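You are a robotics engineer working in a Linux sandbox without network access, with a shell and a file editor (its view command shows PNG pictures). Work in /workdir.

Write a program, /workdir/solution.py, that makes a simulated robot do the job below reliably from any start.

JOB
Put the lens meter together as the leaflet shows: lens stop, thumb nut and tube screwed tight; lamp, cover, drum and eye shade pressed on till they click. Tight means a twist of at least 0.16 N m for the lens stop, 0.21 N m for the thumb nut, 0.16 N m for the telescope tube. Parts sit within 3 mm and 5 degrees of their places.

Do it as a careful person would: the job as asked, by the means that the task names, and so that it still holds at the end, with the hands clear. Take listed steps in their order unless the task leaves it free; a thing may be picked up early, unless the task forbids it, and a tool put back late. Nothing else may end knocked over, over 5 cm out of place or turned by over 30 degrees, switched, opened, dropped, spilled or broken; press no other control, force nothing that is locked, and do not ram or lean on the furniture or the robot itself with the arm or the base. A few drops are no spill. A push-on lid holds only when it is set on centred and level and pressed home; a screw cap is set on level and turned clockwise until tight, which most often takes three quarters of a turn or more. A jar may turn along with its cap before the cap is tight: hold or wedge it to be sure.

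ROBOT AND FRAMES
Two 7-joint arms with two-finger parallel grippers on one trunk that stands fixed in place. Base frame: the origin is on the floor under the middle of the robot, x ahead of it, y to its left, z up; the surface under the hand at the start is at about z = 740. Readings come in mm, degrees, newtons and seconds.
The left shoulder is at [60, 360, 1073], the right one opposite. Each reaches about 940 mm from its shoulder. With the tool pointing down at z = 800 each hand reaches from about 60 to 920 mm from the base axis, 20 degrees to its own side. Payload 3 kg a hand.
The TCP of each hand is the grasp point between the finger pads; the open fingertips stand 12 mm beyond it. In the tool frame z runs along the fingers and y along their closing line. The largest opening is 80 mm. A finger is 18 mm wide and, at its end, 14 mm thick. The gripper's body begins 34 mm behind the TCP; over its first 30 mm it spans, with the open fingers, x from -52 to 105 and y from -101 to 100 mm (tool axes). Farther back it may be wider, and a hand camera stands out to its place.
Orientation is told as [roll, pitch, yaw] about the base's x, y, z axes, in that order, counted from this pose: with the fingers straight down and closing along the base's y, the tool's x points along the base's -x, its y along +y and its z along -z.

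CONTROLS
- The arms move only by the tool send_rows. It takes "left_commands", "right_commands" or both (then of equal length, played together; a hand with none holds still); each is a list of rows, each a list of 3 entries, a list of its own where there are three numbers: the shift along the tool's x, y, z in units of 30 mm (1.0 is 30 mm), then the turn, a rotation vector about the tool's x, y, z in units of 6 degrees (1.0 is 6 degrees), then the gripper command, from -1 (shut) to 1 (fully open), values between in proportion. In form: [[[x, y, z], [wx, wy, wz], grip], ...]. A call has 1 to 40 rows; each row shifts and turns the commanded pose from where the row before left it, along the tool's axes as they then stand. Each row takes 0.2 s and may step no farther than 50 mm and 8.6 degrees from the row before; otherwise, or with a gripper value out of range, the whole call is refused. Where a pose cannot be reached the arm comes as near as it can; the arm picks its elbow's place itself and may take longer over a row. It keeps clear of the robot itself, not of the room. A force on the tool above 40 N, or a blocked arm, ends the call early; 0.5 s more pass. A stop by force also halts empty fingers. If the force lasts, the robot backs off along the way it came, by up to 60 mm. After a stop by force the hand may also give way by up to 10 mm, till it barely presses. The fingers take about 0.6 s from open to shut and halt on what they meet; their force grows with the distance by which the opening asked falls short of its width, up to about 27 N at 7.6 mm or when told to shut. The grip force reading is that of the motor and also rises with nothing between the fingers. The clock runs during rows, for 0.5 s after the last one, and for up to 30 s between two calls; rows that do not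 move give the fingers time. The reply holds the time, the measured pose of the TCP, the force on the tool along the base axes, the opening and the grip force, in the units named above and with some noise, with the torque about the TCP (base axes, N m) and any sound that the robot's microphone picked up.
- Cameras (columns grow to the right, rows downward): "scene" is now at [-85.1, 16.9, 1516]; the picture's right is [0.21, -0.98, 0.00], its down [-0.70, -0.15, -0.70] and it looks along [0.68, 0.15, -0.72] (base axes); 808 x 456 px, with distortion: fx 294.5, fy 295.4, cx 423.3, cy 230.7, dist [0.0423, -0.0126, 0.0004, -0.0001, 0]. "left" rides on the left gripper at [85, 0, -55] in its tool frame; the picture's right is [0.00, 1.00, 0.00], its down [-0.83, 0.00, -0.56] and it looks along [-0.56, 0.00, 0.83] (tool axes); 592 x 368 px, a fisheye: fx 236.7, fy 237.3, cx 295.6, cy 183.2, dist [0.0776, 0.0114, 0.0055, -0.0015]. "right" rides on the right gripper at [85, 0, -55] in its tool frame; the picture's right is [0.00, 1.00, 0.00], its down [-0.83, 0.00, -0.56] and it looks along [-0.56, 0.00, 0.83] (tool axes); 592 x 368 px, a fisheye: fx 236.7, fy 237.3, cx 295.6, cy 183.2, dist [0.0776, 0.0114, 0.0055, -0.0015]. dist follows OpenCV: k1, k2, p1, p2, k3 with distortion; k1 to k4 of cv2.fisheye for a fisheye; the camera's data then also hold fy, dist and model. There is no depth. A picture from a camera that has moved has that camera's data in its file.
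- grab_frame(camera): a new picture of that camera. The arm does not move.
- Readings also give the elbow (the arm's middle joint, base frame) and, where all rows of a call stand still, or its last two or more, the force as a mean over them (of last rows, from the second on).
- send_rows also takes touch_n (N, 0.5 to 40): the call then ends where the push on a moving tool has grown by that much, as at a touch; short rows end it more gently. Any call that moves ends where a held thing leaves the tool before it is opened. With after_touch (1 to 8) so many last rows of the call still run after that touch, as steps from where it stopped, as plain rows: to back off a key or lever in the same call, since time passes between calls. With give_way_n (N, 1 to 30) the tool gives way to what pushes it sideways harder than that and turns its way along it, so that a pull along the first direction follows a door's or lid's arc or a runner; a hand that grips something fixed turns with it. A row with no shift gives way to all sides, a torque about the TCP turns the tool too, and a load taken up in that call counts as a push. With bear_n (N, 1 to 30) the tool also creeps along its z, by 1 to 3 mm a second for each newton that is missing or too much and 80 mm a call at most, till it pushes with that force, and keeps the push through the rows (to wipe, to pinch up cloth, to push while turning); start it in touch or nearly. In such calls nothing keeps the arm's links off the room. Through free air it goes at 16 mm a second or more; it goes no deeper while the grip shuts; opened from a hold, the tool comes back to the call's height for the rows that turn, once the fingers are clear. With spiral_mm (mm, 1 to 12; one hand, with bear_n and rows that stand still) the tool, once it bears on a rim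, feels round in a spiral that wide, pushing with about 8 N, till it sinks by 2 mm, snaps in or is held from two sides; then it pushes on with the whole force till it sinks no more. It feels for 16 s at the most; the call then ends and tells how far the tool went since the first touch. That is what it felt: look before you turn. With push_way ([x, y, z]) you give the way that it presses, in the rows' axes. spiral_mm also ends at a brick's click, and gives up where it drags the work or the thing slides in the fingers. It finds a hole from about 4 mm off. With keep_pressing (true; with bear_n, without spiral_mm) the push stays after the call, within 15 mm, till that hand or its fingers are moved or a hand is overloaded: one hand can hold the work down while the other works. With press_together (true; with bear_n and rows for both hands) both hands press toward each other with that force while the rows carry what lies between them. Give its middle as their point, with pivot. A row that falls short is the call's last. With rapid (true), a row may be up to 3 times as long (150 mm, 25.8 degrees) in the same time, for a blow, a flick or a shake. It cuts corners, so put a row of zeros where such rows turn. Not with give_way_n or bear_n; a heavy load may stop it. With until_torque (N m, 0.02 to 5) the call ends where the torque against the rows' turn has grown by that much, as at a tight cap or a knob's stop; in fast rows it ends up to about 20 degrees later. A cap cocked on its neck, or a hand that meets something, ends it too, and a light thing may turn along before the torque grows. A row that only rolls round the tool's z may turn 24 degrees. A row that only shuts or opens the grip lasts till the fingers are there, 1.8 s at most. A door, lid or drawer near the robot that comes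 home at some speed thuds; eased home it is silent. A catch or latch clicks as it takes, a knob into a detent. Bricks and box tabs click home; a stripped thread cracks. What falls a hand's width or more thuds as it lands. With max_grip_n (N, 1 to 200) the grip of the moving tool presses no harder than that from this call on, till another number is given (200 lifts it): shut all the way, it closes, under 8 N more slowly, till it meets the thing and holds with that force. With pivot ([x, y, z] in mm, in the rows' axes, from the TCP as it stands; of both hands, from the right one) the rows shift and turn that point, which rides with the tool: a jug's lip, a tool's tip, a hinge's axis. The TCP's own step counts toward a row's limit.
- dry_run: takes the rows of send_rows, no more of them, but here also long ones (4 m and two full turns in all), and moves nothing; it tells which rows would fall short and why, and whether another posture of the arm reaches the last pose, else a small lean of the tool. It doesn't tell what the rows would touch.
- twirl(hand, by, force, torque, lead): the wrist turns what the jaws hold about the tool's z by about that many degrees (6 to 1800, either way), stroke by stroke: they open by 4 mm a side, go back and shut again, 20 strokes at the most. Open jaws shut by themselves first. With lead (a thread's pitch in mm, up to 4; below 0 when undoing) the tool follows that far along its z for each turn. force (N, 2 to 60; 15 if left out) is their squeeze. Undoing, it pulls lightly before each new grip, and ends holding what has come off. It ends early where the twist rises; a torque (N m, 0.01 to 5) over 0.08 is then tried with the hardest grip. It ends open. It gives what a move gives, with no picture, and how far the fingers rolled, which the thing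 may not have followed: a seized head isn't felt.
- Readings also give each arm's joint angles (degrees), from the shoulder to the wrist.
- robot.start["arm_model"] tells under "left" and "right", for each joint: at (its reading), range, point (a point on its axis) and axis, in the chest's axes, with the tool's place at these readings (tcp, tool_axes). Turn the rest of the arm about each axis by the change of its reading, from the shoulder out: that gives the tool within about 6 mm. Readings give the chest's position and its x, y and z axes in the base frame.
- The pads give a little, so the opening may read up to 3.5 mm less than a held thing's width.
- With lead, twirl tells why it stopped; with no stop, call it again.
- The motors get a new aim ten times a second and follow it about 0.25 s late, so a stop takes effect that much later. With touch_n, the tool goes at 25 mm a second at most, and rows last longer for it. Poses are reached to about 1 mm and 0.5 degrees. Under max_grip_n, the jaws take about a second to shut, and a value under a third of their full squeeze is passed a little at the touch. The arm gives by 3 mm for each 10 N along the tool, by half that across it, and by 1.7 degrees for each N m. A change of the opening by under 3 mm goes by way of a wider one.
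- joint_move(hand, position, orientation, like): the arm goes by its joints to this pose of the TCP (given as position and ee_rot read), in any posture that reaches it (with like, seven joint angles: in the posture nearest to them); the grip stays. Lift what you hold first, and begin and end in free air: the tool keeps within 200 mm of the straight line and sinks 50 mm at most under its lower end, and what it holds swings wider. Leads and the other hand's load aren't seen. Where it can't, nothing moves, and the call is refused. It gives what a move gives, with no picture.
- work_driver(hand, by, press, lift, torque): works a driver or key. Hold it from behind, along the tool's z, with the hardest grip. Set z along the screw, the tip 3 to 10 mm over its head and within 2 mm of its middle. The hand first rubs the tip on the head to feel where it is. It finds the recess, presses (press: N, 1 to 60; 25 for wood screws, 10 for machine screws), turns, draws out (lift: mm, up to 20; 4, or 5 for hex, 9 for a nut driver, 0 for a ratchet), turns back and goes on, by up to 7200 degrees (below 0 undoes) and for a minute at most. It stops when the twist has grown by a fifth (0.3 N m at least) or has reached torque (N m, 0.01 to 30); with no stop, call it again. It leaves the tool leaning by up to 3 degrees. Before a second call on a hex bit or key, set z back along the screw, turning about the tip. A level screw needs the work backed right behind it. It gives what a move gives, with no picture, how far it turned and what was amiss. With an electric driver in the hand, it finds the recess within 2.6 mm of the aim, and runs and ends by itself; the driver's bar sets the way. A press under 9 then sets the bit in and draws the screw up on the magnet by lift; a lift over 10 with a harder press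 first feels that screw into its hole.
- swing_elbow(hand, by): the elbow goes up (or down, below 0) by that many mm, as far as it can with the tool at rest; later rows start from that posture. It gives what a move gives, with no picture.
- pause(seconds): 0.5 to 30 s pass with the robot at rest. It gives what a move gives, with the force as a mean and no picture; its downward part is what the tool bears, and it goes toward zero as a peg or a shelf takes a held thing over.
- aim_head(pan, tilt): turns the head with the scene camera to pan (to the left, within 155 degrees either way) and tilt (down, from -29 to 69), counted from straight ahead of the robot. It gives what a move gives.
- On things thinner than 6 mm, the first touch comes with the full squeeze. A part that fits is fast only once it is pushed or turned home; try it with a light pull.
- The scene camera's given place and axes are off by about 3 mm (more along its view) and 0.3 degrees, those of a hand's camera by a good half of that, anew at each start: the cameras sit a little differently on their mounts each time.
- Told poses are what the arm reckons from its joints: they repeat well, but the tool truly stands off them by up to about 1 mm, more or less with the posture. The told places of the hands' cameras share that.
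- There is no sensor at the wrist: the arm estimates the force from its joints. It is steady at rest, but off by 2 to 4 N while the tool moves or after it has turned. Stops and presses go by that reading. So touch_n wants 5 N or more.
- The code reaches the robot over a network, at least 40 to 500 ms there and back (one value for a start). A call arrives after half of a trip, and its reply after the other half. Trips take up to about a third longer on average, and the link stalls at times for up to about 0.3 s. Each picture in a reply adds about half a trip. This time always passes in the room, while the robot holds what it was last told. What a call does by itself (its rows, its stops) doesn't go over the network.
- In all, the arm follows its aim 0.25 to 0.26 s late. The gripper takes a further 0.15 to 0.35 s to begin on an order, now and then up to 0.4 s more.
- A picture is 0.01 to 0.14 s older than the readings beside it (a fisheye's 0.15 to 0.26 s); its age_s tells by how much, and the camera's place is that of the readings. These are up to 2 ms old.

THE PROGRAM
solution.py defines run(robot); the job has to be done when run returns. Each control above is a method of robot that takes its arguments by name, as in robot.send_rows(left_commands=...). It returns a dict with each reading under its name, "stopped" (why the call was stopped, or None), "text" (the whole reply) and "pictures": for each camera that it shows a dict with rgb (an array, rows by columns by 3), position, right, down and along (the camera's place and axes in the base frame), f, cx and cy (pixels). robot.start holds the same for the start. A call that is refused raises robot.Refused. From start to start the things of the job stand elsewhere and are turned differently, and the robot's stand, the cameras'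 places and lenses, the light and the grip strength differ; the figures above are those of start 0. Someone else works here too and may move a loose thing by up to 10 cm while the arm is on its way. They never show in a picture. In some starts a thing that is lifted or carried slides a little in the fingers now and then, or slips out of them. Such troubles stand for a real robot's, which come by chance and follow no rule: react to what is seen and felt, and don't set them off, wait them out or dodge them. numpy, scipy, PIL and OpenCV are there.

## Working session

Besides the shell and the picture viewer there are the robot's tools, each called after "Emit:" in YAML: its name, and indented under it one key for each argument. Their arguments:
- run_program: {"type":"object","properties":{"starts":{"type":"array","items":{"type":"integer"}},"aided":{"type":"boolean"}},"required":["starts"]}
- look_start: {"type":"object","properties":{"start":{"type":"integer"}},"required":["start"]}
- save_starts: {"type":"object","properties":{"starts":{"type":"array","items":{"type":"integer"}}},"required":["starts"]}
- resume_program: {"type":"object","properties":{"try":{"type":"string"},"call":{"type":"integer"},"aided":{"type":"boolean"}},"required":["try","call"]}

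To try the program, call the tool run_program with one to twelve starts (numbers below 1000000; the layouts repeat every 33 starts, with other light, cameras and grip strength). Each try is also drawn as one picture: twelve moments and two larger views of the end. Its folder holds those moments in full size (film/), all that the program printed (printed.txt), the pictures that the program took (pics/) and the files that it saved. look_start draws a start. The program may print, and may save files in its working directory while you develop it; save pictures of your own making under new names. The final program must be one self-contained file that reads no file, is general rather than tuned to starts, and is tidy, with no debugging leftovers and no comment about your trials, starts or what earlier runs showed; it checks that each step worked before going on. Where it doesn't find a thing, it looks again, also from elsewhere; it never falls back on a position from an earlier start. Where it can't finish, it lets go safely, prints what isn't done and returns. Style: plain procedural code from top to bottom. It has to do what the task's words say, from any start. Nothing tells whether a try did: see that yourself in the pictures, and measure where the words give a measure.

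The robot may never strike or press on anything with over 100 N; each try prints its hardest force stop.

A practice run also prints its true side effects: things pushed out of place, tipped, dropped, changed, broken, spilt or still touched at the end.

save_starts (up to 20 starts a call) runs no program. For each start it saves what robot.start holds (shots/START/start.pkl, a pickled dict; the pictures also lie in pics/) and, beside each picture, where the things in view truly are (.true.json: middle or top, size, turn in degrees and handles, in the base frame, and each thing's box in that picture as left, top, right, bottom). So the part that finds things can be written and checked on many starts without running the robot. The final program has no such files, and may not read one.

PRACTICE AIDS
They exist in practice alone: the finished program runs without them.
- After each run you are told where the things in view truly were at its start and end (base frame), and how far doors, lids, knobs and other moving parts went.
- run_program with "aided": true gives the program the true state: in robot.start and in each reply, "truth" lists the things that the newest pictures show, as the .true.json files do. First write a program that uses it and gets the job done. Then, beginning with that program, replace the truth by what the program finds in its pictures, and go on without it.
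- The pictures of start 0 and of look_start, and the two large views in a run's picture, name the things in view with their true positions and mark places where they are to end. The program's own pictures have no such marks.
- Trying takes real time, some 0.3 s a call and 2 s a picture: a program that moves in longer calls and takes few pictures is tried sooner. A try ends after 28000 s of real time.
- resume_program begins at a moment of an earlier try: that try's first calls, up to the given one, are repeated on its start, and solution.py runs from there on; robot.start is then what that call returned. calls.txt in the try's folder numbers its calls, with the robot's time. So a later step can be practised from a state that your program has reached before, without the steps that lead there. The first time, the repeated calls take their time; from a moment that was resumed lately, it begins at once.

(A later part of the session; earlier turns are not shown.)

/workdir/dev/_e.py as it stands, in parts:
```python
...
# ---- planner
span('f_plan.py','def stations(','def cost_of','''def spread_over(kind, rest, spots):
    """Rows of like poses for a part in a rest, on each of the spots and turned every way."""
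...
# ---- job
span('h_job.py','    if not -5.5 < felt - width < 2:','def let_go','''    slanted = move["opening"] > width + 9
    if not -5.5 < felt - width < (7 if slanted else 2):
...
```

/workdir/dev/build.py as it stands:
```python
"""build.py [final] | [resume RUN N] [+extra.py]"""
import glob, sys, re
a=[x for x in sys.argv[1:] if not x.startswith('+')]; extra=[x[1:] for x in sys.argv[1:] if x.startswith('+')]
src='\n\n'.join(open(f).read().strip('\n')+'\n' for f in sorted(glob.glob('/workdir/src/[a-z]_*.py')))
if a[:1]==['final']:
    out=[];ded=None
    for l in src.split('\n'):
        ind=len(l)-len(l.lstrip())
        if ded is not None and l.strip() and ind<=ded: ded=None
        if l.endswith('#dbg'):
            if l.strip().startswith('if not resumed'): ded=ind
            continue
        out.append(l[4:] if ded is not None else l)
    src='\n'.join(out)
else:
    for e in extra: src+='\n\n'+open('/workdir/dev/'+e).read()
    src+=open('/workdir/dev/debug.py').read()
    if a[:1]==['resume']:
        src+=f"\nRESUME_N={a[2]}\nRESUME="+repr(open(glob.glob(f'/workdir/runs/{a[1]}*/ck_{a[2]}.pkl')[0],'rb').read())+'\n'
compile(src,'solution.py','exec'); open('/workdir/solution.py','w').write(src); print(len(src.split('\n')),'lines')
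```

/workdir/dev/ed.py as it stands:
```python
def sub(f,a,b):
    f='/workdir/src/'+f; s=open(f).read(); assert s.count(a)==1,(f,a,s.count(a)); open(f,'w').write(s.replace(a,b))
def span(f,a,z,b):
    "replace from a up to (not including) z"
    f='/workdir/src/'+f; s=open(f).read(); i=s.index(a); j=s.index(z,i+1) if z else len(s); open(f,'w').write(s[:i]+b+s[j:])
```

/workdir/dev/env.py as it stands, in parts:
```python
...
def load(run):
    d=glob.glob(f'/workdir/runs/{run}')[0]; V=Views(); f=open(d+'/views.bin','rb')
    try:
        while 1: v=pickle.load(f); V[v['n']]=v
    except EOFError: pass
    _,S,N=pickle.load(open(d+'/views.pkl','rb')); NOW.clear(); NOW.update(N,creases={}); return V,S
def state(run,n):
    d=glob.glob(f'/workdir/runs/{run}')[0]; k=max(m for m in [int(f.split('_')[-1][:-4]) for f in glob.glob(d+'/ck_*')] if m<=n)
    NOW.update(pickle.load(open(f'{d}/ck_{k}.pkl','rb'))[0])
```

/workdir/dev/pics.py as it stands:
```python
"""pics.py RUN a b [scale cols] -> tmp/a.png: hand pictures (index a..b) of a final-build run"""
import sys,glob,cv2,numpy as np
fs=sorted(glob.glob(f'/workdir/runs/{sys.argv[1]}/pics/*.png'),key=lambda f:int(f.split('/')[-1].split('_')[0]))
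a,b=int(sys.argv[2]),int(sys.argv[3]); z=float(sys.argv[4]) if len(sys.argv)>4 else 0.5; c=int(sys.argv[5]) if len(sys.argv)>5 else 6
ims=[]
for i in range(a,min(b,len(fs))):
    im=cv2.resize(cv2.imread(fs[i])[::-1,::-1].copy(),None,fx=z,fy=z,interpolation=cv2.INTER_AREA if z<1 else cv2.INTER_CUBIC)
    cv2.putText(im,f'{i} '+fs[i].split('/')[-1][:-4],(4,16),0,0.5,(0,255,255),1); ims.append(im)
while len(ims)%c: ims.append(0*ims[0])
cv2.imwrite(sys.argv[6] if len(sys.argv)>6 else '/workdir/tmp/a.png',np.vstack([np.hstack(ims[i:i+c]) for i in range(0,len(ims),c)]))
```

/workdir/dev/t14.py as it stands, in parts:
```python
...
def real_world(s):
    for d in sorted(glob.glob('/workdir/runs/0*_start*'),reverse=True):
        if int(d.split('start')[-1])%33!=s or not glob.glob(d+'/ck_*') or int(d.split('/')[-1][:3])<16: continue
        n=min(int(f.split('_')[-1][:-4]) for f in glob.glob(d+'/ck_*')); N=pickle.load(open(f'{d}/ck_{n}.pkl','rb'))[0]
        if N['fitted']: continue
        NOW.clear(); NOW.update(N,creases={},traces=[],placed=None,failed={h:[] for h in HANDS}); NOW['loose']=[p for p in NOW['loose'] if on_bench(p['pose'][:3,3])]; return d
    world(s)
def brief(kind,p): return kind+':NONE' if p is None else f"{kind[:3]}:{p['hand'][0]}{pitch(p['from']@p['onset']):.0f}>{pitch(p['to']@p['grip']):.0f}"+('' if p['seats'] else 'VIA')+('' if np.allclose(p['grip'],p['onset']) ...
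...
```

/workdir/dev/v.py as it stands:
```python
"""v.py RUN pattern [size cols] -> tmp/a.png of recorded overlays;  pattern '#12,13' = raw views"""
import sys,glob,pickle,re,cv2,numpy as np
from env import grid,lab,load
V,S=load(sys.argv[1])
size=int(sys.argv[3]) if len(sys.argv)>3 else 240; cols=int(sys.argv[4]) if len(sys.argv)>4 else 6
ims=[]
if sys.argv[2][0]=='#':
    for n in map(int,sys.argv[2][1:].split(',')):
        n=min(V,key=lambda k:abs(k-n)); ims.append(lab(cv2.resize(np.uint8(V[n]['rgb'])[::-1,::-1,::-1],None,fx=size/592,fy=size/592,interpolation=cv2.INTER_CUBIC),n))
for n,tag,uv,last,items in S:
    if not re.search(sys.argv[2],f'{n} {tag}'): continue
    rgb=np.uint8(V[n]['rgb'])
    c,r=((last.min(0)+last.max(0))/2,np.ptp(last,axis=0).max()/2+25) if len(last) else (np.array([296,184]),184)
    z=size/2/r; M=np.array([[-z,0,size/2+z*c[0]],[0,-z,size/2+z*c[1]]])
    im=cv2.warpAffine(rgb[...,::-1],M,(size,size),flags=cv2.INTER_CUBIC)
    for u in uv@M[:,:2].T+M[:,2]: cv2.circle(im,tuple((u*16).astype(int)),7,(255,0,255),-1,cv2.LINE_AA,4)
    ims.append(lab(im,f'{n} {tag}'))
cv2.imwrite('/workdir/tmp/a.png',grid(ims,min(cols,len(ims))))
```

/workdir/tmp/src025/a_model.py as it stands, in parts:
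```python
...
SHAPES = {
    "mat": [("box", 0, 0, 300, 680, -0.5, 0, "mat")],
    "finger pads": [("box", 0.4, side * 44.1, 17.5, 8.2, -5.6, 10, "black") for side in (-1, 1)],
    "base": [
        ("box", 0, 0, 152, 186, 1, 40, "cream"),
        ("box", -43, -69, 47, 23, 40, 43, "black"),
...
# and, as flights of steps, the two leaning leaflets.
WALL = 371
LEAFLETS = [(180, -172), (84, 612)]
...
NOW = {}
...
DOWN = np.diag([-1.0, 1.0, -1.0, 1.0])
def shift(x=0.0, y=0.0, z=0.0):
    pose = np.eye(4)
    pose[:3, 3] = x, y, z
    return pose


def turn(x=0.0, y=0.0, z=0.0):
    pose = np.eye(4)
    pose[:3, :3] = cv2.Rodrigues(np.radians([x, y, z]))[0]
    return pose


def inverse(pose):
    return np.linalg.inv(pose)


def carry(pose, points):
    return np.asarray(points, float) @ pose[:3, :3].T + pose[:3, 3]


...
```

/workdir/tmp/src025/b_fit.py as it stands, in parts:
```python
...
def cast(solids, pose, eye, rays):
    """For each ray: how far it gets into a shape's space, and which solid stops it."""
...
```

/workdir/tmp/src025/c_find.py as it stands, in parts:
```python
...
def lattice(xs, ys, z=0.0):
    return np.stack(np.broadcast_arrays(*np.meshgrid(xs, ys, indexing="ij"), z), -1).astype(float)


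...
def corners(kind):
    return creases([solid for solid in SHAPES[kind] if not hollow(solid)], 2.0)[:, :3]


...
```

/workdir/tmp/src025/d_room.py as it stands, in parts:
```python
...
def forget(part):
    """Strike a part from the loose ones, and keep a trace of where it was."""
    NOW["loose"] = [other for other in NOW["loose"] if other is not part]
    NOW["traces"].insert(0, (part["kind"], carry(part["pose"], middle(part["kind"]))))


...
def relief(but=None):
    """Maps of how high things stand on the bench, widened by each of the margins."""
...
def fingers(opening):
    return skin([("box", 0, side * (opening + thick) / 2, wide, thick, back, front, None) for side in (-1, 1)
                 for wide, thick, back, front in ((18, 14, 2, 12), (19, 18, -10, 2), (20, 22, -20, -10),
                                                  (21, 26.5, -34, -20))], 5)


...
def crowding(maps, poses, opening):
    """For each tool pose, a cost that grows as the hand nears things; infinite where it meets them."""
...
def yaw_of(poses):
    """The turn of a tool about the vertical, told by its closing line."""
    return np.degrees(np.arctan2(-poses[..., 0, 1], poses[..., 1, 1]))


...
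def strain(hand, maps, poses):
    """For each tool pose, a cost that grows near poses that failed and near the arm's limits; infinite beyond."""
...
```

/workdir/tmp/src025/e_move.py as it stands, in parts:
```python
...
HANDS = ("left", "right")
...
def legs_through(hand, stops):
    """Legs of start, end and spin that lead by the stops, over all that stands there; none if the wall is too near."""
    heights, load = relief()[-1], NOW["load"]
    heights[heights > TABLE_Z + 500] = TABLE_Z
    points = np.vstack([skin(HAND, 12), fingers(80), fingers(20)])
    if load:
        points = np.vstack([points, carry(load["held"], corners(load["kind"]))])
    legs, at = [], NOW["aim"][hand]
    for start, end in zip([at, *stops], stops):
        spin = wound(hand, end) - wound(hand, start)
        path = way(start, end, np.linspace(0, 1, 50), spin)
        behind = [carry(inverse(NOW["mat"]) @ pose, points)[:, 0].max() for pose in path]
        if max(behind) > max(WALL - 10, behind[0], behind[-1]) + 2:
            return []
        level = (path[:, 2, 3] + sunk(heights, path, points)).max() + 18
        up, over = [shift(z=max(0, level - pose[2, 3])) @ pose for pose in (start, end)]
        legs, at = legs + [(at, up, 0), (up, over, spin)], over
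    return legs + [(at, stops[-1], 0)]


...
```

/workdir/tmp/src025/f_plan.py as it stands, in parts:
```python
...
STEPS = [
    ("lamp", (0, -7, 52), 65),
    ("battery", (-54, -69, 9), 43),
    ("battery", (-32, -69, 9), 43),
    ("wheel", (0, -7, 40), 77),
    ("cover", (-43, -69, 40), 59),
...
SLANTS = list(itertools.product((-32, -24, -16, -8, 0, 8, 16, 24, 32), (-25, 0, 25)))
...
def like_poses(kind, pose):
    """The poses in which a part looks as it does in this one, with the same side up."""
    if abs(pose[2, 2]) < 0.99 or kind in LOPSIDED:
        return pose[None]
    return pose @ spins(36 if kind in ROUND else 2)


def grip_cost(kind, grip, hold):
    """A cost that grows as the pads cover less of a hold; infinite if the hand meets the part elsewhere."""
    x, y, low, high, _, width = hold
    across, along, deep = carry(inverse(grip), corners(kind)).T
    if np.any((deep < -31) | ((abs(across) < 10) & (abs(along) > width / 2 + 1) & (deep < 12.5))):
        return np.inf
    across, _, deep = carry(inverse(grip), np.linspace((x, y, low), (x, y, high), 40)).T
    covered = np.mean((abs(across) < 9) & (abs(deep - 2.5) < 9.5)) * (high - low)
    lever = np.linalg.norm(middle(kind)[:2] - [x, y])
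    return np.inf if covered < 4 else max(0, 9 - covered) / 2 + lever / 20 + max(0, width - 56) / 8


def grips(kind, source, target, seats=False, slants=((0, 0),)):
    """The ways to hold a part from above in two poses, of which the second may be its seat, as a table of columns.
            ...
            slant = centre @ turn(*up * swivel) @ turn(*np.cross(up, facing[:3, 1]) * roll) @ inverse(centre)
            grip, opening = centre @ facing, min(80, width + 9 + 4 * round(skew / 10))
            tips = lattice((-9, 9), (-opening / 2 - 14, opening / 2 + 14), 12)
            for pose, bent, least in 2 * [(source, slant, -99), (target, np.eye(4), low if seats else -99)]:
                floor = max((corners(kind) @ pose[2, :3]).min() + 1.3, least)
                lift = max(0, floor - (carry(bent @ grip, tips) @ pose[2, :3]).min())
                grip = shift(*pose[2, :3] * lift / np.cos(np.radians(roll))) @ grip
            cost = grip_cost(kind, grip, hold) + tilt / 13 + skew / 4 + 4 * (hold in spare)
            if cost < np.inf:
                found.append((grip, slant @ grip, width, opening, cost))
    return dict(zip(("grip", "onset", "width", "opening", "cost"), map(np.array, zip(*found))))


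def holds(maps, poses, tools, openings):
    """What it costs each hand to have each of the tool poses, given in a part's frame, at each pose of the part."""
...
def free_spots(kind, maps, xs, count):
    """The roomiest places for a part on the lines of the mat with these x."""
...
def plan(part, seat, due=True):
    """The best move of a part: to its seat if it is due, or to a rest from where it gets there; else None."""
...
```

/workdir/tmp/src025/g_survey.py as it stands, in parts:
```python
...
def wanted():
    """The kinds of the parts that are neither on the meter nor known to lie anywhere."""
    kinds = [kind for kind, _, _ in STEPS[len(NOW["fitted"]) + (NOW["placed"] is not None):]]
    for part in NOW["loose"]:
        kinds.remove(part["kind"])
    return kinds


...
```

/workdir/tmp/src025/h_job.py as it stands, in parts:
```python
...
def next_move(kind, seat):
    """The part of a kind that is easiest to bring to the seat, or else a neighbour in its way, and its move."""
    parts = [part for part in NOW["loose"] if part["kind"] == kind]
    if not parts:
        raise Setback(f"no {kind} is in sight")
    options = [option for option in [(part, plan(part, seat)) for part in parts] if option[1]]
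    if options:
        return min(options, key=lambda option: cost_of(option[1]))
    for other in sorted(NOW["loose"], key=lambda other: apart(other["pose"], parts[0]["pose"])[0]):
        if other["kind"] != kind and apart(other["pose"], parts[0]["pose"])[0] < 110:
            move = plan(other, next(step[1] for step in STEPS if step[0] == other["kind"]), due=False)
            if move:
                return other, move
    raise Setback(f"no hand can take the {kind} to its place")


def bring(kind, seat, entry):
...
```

```bash
cd /workdir/dev && cat > t15.py <<'EOF'
"""t15.py S.. : like t14, and how deep the open fingers reach into the part itself (from above)"""
from t14 import *
def selfhit(kind,p):
    pts=carry(p['from']@p['onset'],fingers(p['opening'])); rays=np.tile([0,0,-1.],(1,1))
    return max(100-cast(SHAPES[kind],p['from'],q+[0,0,100],rays)[0][0] for q in pts)
if __name__=='__main__':
  for s in map(int,sys.argv[1:]):
    real_world(s); t=time.time(); o=[]; miss=wanted()
    for kind,seat,entry in STEPS:
        c=[p for p in NOW['loose'] if p['kind']==kind] or [dict(kind=kind,pose=shift(*free_spots(kind,relief(),[0],1)[0]))]
        p=plan(c[0],seat); h=selfhit(kind,p) if p else -99
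        if p is None or p['costs'][0]>14 or h>-2: o.append(brief(kind,p)+(f'[w{p["width"]} hit {h:.1f}]' if h>-2 else ''))
        NOW['loose']=[q for q in NOW['loose'] if q is not c[0]]; NOW['fitted'].append((kind,seat))
    print(s,' '.join(o),round(time.time()-t),'s',miss or '',flush=True)
EOF
(OMP_NUM_THREADS=1 python t15.py $(seq 0 2 32) > ../tmp/e.txt & OMP_NUM_THREADS=1 python t15.py $(seq 1 2 31) > ../tmp/o.txt; wait); sort -n ../tmp/e.txt ../tmp/o.txt
```

```text
0  15 s 
1  18 s 
2  14 s 
3  16 s 
4  15 s 
5  19 s 
6  22 s 
7  19 s 
8  17 s 
9  21 s 
10  21 s 
11 pin:NONE 72 s 
12  17 s 
13  16 s 
14 pad:l-49>-49VIA(17) 16 s 
15  13 s 
16  13 s 
17  13 s 
18 arm:r8>8VIA[-7. 31. 24.](27) 16 s 
19  14 s 
20 arm:r0>-0VIA[24.  0. -0.](13)[w20 hit 10.7] 16 s 
21 bat:r24>24VIA[16.  0.  0.](21) dru:l-41>-41(15) 59 s 
22 arm:r-8>-8VIA[24. -0.  0.](15)[w20 hit 10.7] 16 s 
23  13 s 
24  47 s 
25 pin:r0>-0VIA[-31.  -7.  24.](25) 46 s 
26  15 s 
27  12 s 
28  15 s 
29 tab:l-0>-0VIA[-24.   0.  -0.](20) 47 s 
30 tab:l0>-0VIA[8. 0. 0.](15) 18 s 
31  13 s 
32  13 s 
```

```bash
cd /workdir && cat > dev/_t.py <<'EOF'
from ed import *
span('f_plan.py','def grip_cost(','    across, _, deep','''def meets(kind, pose, opening):
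    """Whether the hand, at a pose in a part's frame and open so far, meets that part."""
    across, along, deep = carry(inverse(pose), corners(kind)).T
    return np.any((deep < -31) | ((abs(across) < 10) & (abs(along) > opening / 2) & (deep < 12.5)))


def grip_cost(kind, grip, hold):
    """A cost that grows as the pads cover less of a hold; infinite if they cover too little."""
    x, y, low, high, _, width = hold
''')
sub('f_plan.py','''            if cost < np.inf:
                found.append((grip''','''            if cost < np.inf and not meets(kind, grip, width + 2) and not meets(kind, slant @ grip, opening):
                found.append((grip''')
EOF
cd dev && python _t.py; grep -n "pin\|SETBACK" ../runs/024_start77/log.txt | cut -c1-150; ls -d ../runs/0*_start11 ../runs/0*_start44 2>/dev/null; grep -h "^pin\|found pin" ../runs/020_start11/log.txt | cut -c1-150
```

```text
12:found pin 0.68 [541. 409. 757.] 
13:found pin 0.68 [316. 327. 757.] 
20:     lead 0.36 pin [765.25 312.06 757.07]
22:     maybe pin 0.81 [769. 312. 757.] 
23:     maybe pin 0.81 [769. 313. 757.] 
24:found pin 0.81 [769. 312. 757.] 
131:pin #354 t=614.2 left pitch 0->-0 yaw 30->-9 w10 cost 0.6  
139:pin #373 t=667.1 right pitch 0->-0 yaw 40->1 w10 cost 0.7  
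147:SETBACK 395 no hand can take the pin to its place
149:  gone pin 0.35 [765. 311. 757.] 
151:     maybe pin 0.73 [768. 313. 757.] 
152:     maybe pin 0.73 [768. 312. 757.] 
153:found pin 0.73 [768. 313. 757.] 
155:pin #430 t=832.1 left pitch -58->-58 yaw 125->10 w10 cost 28.4 SLANT [-0.  0. 25.] VIA [471.94 462.99]
159:pin #447 t=889.0 left pitch -0->-0 yaw 10->1 w10 cost 0.8  
../runs/008_start11
../runs/016_start11
../runs/019_start11
../runs/020_start11
found pin 0.69 [316. 328. 757.] 
found pin 0.69 [542. 409. 757.] 
found pin 0.81 [768. 314. 757.] 
pin #335 t=610.7 right pitch -0->-0 yaw 40->11 w10 cost 0.4  
pin #353 t=636.7 left pitch 0->-0 yaw 30->1 w10 cost 1.1  
pin #373 t=672.7 left pitch -58->-58 yaw 122->-130 w10 cost 16.7  VIA [381.57 -75.4 ]
found pin 0.81 [768. 314. 757.] 
pin #407 t=755.7 left pitch -58->-58 yaw 126->-130 w10 cost 20.2  VIA [381.57 -75.4 ]
pin #424 t=801.5 right pitch -0->0 yaw 40->11 w10 cost 1.0  
```

```bash
cd /workdir/dev && sed -n 54,70p env.py | cut -c1-200; ls ../runs/024_start77 | tr '\n' ' '; OMP_NUM_THREADS=1 python v.py 024_start77 '#423,426,429,434,436,441' 592 3
```

```text
def state(run,n):
    d=glob.glob(f'/workdir/runs/{run}')[0]; k=max(m for m in [int(f.split('_')[-1][:-4]) for f in glob.glob(d+'/ck_*')] if m<=n)
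    NOW.update(pickle.load(open(f'{d}/ck_{k}.pkl','rb'))[0])
calls.txt ck_113.pkl ck_136.pkl ck_173.pkl ck_279.pkl ck_298.pkl ck_317.pkl ck_32.pkl ck_354.pkl ck_373.pkl ck_395.pkl ck_397.pkl ck_466.pkl ck_486.pkl ck_52.pkl ck_587.pkl ck_659.pkl ck_678.pkl ck_73.pkl ck_92.pkl film film.png full.txt log.txt pics printed.txt solution.py views.bin views.pkl 
```

View /workdir/tmp/a.png

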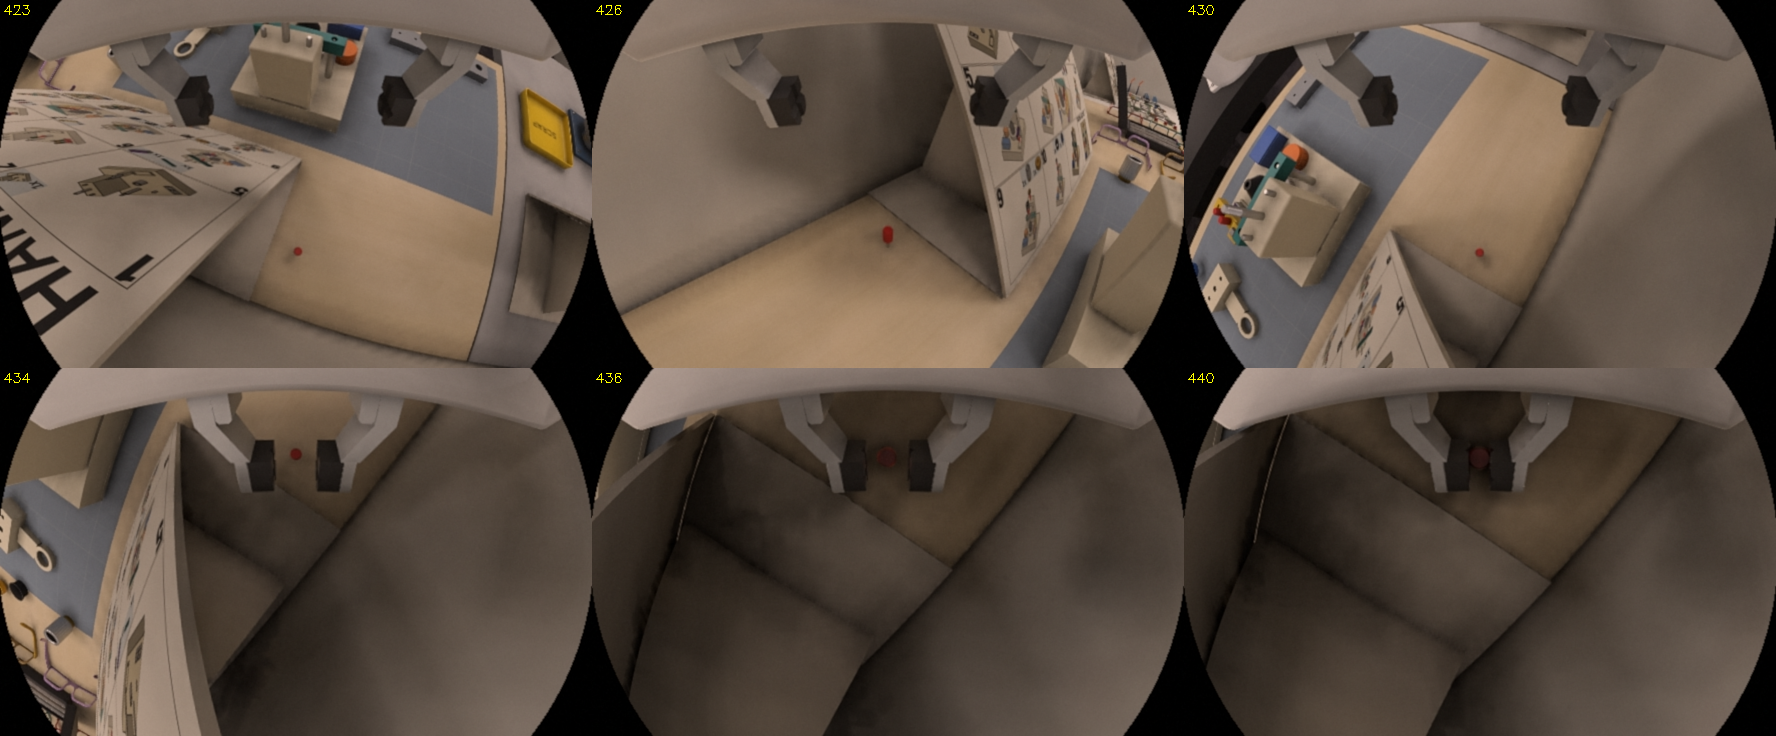

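```bash
cd /workdir/dev && cat > _t.py <<'EOF'
from t14 import *
NOW.update(creases={}); state('024_start77',395)
part=[p for p in NOW['loose'] if p['kind']=='pin'][0]
print(carry(inverse(NOW['mat']),part['pose'][:3,3]), carry(inverse(NOW['mat']),NOW['base'][:3,3]))
maps=relief(but=part); c=part['pose'][:3,3]
rows=[]
for roll in (-40,-32,-24,-16,-8,0,8,16,24,32,40):
  for lean in range(-82,83,4):
    op=19+4*round(abs(roll)/10)
    g=shift(z=19.5)@turn(x=roll)@turn(y=lean)@DOWN
    tips=lattice((-9,9),(-op/2-14,op/2+14),12); g=shift(z=max(0,1.3-carry(g,tips)[...,2].min()))@g
    yaws=np.arange(0,360,3); P=np.array([shift(*c)@turn(z=y)@g for y in yaws])
    cr=crowding(maps,P,op); ok=np.isfinite(cr)
    if ok.any():
        st=np.min([strain(h,maps,P[ok]) for h in HANDS],0); t=cr[ok]+st
        rows.append((t.min(),roll,lean,yaws[ok][t.argmin()],cr.min(),ok.sum(),np.isfinite(t).sum()))
for r in sorted(rows)[:25]: print(np.round(r,1))
print(len(rows))
for r in sorted(rows,key=lambda r:r[4])[:8]: print(np.round(r,1))
EOF
OMP_NUM_THREADS=1 python _t.py
```

```text
[291.98  74.62   0.  ] [33.76 -5.36 -0.41]
0
```

```bash
cd /workdir/dev && cat > _t.py <<'EOF'
from t14 import *
for d in sorted(glob.glob('/workdir/runs/0*_start*')):
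    if int(d.split('start')[-1])%33==11 and glob.glob(d+'/ck_*'):
        n=min(int(f.split('_')[-1][:-4]) for f in glob.glob(d+'/ck_*')); N=pickle.load(open(f'{d}/ck_{n}.pkl','rb'))[0]
        print(d[-14:],N['mat'][:2,3],yaw_of(N['mat']).round(2),carry(inverse(N['mat']),(768.5,313,740)))
NOW.update(creases={}); state('024_start77',395)
part=[p for p in NOW['loose'] if p['kind']=='pin'][0]
maps=relief(but=part)
ch=grips('pin',np.eye(4),np.eye(4),False,SLANTS); print(len(ch['cost']))
ch0=grips('pin',np.eye(4),np.eye(4),False); print(len(ch0['cost']))
for y in (73,75,77,79):
  o=[]
  for x in (291,294,297,300):
    P=like_poses('pin',NOW['mat']@shift(x,y))[None]
    o.append([ (holds(maps,P,c['onset'],c['opening']).min((0,2,3))+c['cost']).min().round(1) for c in (ch0,ch)])
  print(y,np.array(o).tolist(),flush=True)
EOF
OMP_NUM_THREADS=1 python _t.py
```

```text
ns/016_start11 [477.22 239.4 ] -0.18 [291.05  74.52  -0.  ]
ns/019_start11 [477.19 239.33] -0.18 [291.08  74.57  -0.  ]
ns/020_start11 [477.5  239.32] -0.17 [290.78  74.55  -0.  ]
ns/024_start77 [476.81 237.99] -0.03 [291.64  75.18  -0.  ]
3054
126
73 [[inf, 25.2], [inf, inf], [inf, inf], [inf, inf]]
75 [[inf, 22.9], [inf, inf], [inf, inf], [inf, inf]]
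77 [[inf, 19.8], [inf, 22.8], [inf, inf], [inf, inf]]
79 [[inf, 14.8], [inf, 22.8], [inf, inf], [inf, inf]]
```

```bash
cd /workdir && cat > dev/_t.py <<'EOF'
from ed import *
sub('a_model.py','WALL = 371','WALL = 374')
sub('e_move.py','WALL - 10','WALL - 13')
sub('h_job.py','''                return other, move
    raise Setback''','''                return other, move
    for part in parts:
        forget(part)
    raise Setback''')
EOF
cd dev && python _t.py; cd ..; python dev/pics.py 025_start126 37 43 1 3
```

```text
(no output)
```

View /workdir/tmp/a.png

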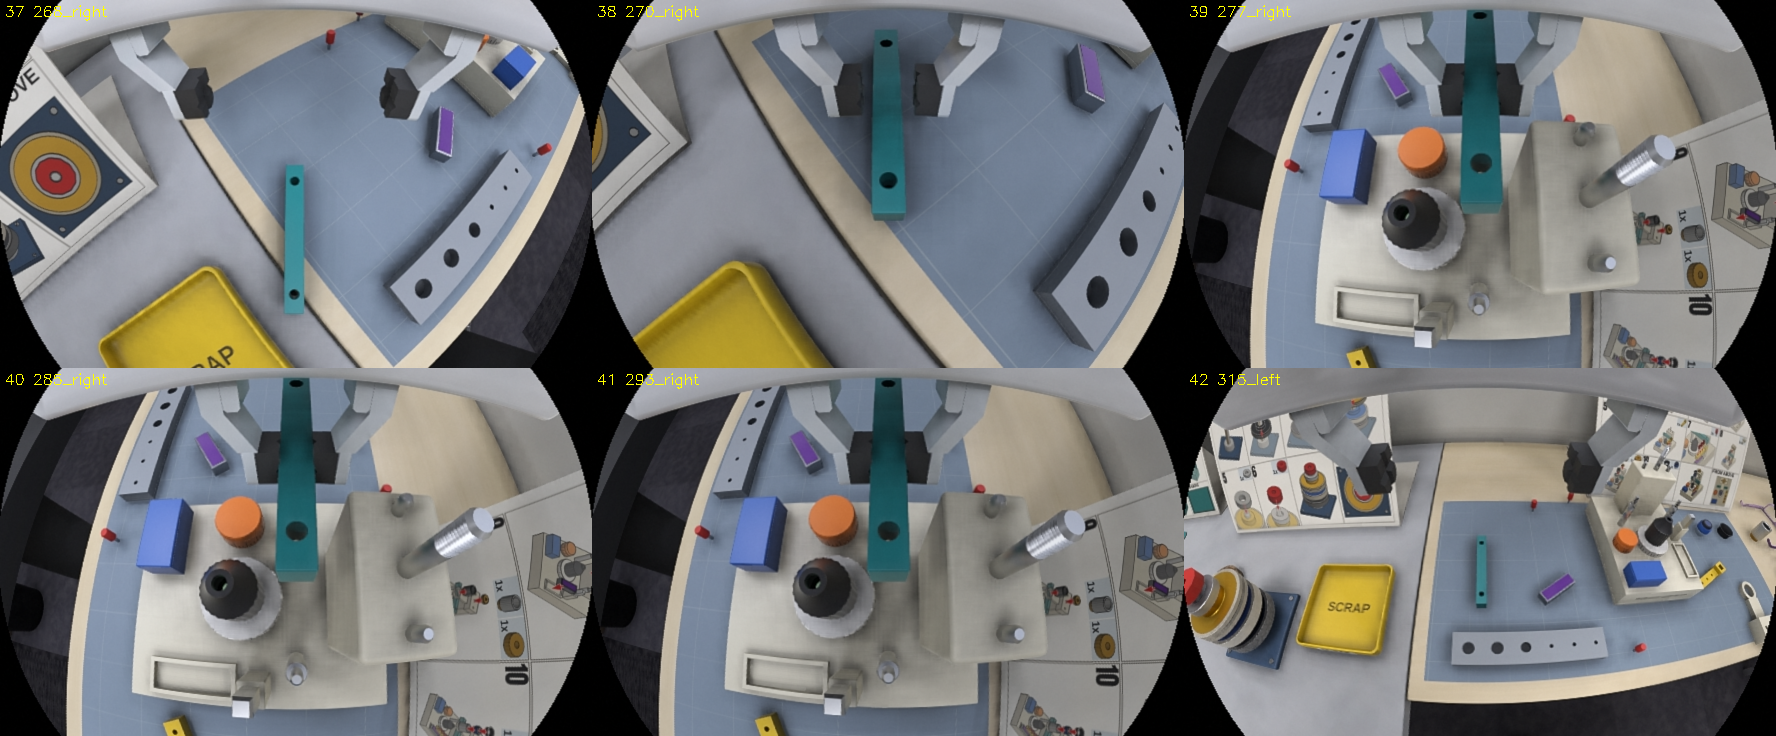

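```bash
cd /workdir/dev && (OMP_NUM_THREADS=1 python t15.py $(seq 0 2 32) > ../tmp/e.txt & OMP_NUM_THREADS=1 python t15.py $(seq 1 2 31) > ../tmp/o.txt; wait); sort -n ../tmp/e.txt ../tmp/o.txt | grep ':'; cd .. && python dev/build.py && cp -r src tmp/src026
```

```text
11 pin:l-58>-58VIA(20) 40 s 
14 pad:l-49>-49VIA(17) 15 s 
18 arm:r8>8VIA[-7. 31. 24.](27) 15 s 
21 bat:r24>24VIA[16.  0.  0.](21) dru:l-41>-41(15) 58 s 
22 arm:r8>8VIA[ 2. -8. 25.](17) 17 s 
25 pin:r0>-0VIA[-31.  -7.  24.](25) 43 s 
29 tab:l-0>-0VIA[-24.   0.  -0.](20) 46 s 
30 tab:l0>-0VIA[8. 0. 0.](15) 16 s 
2125 lines
```

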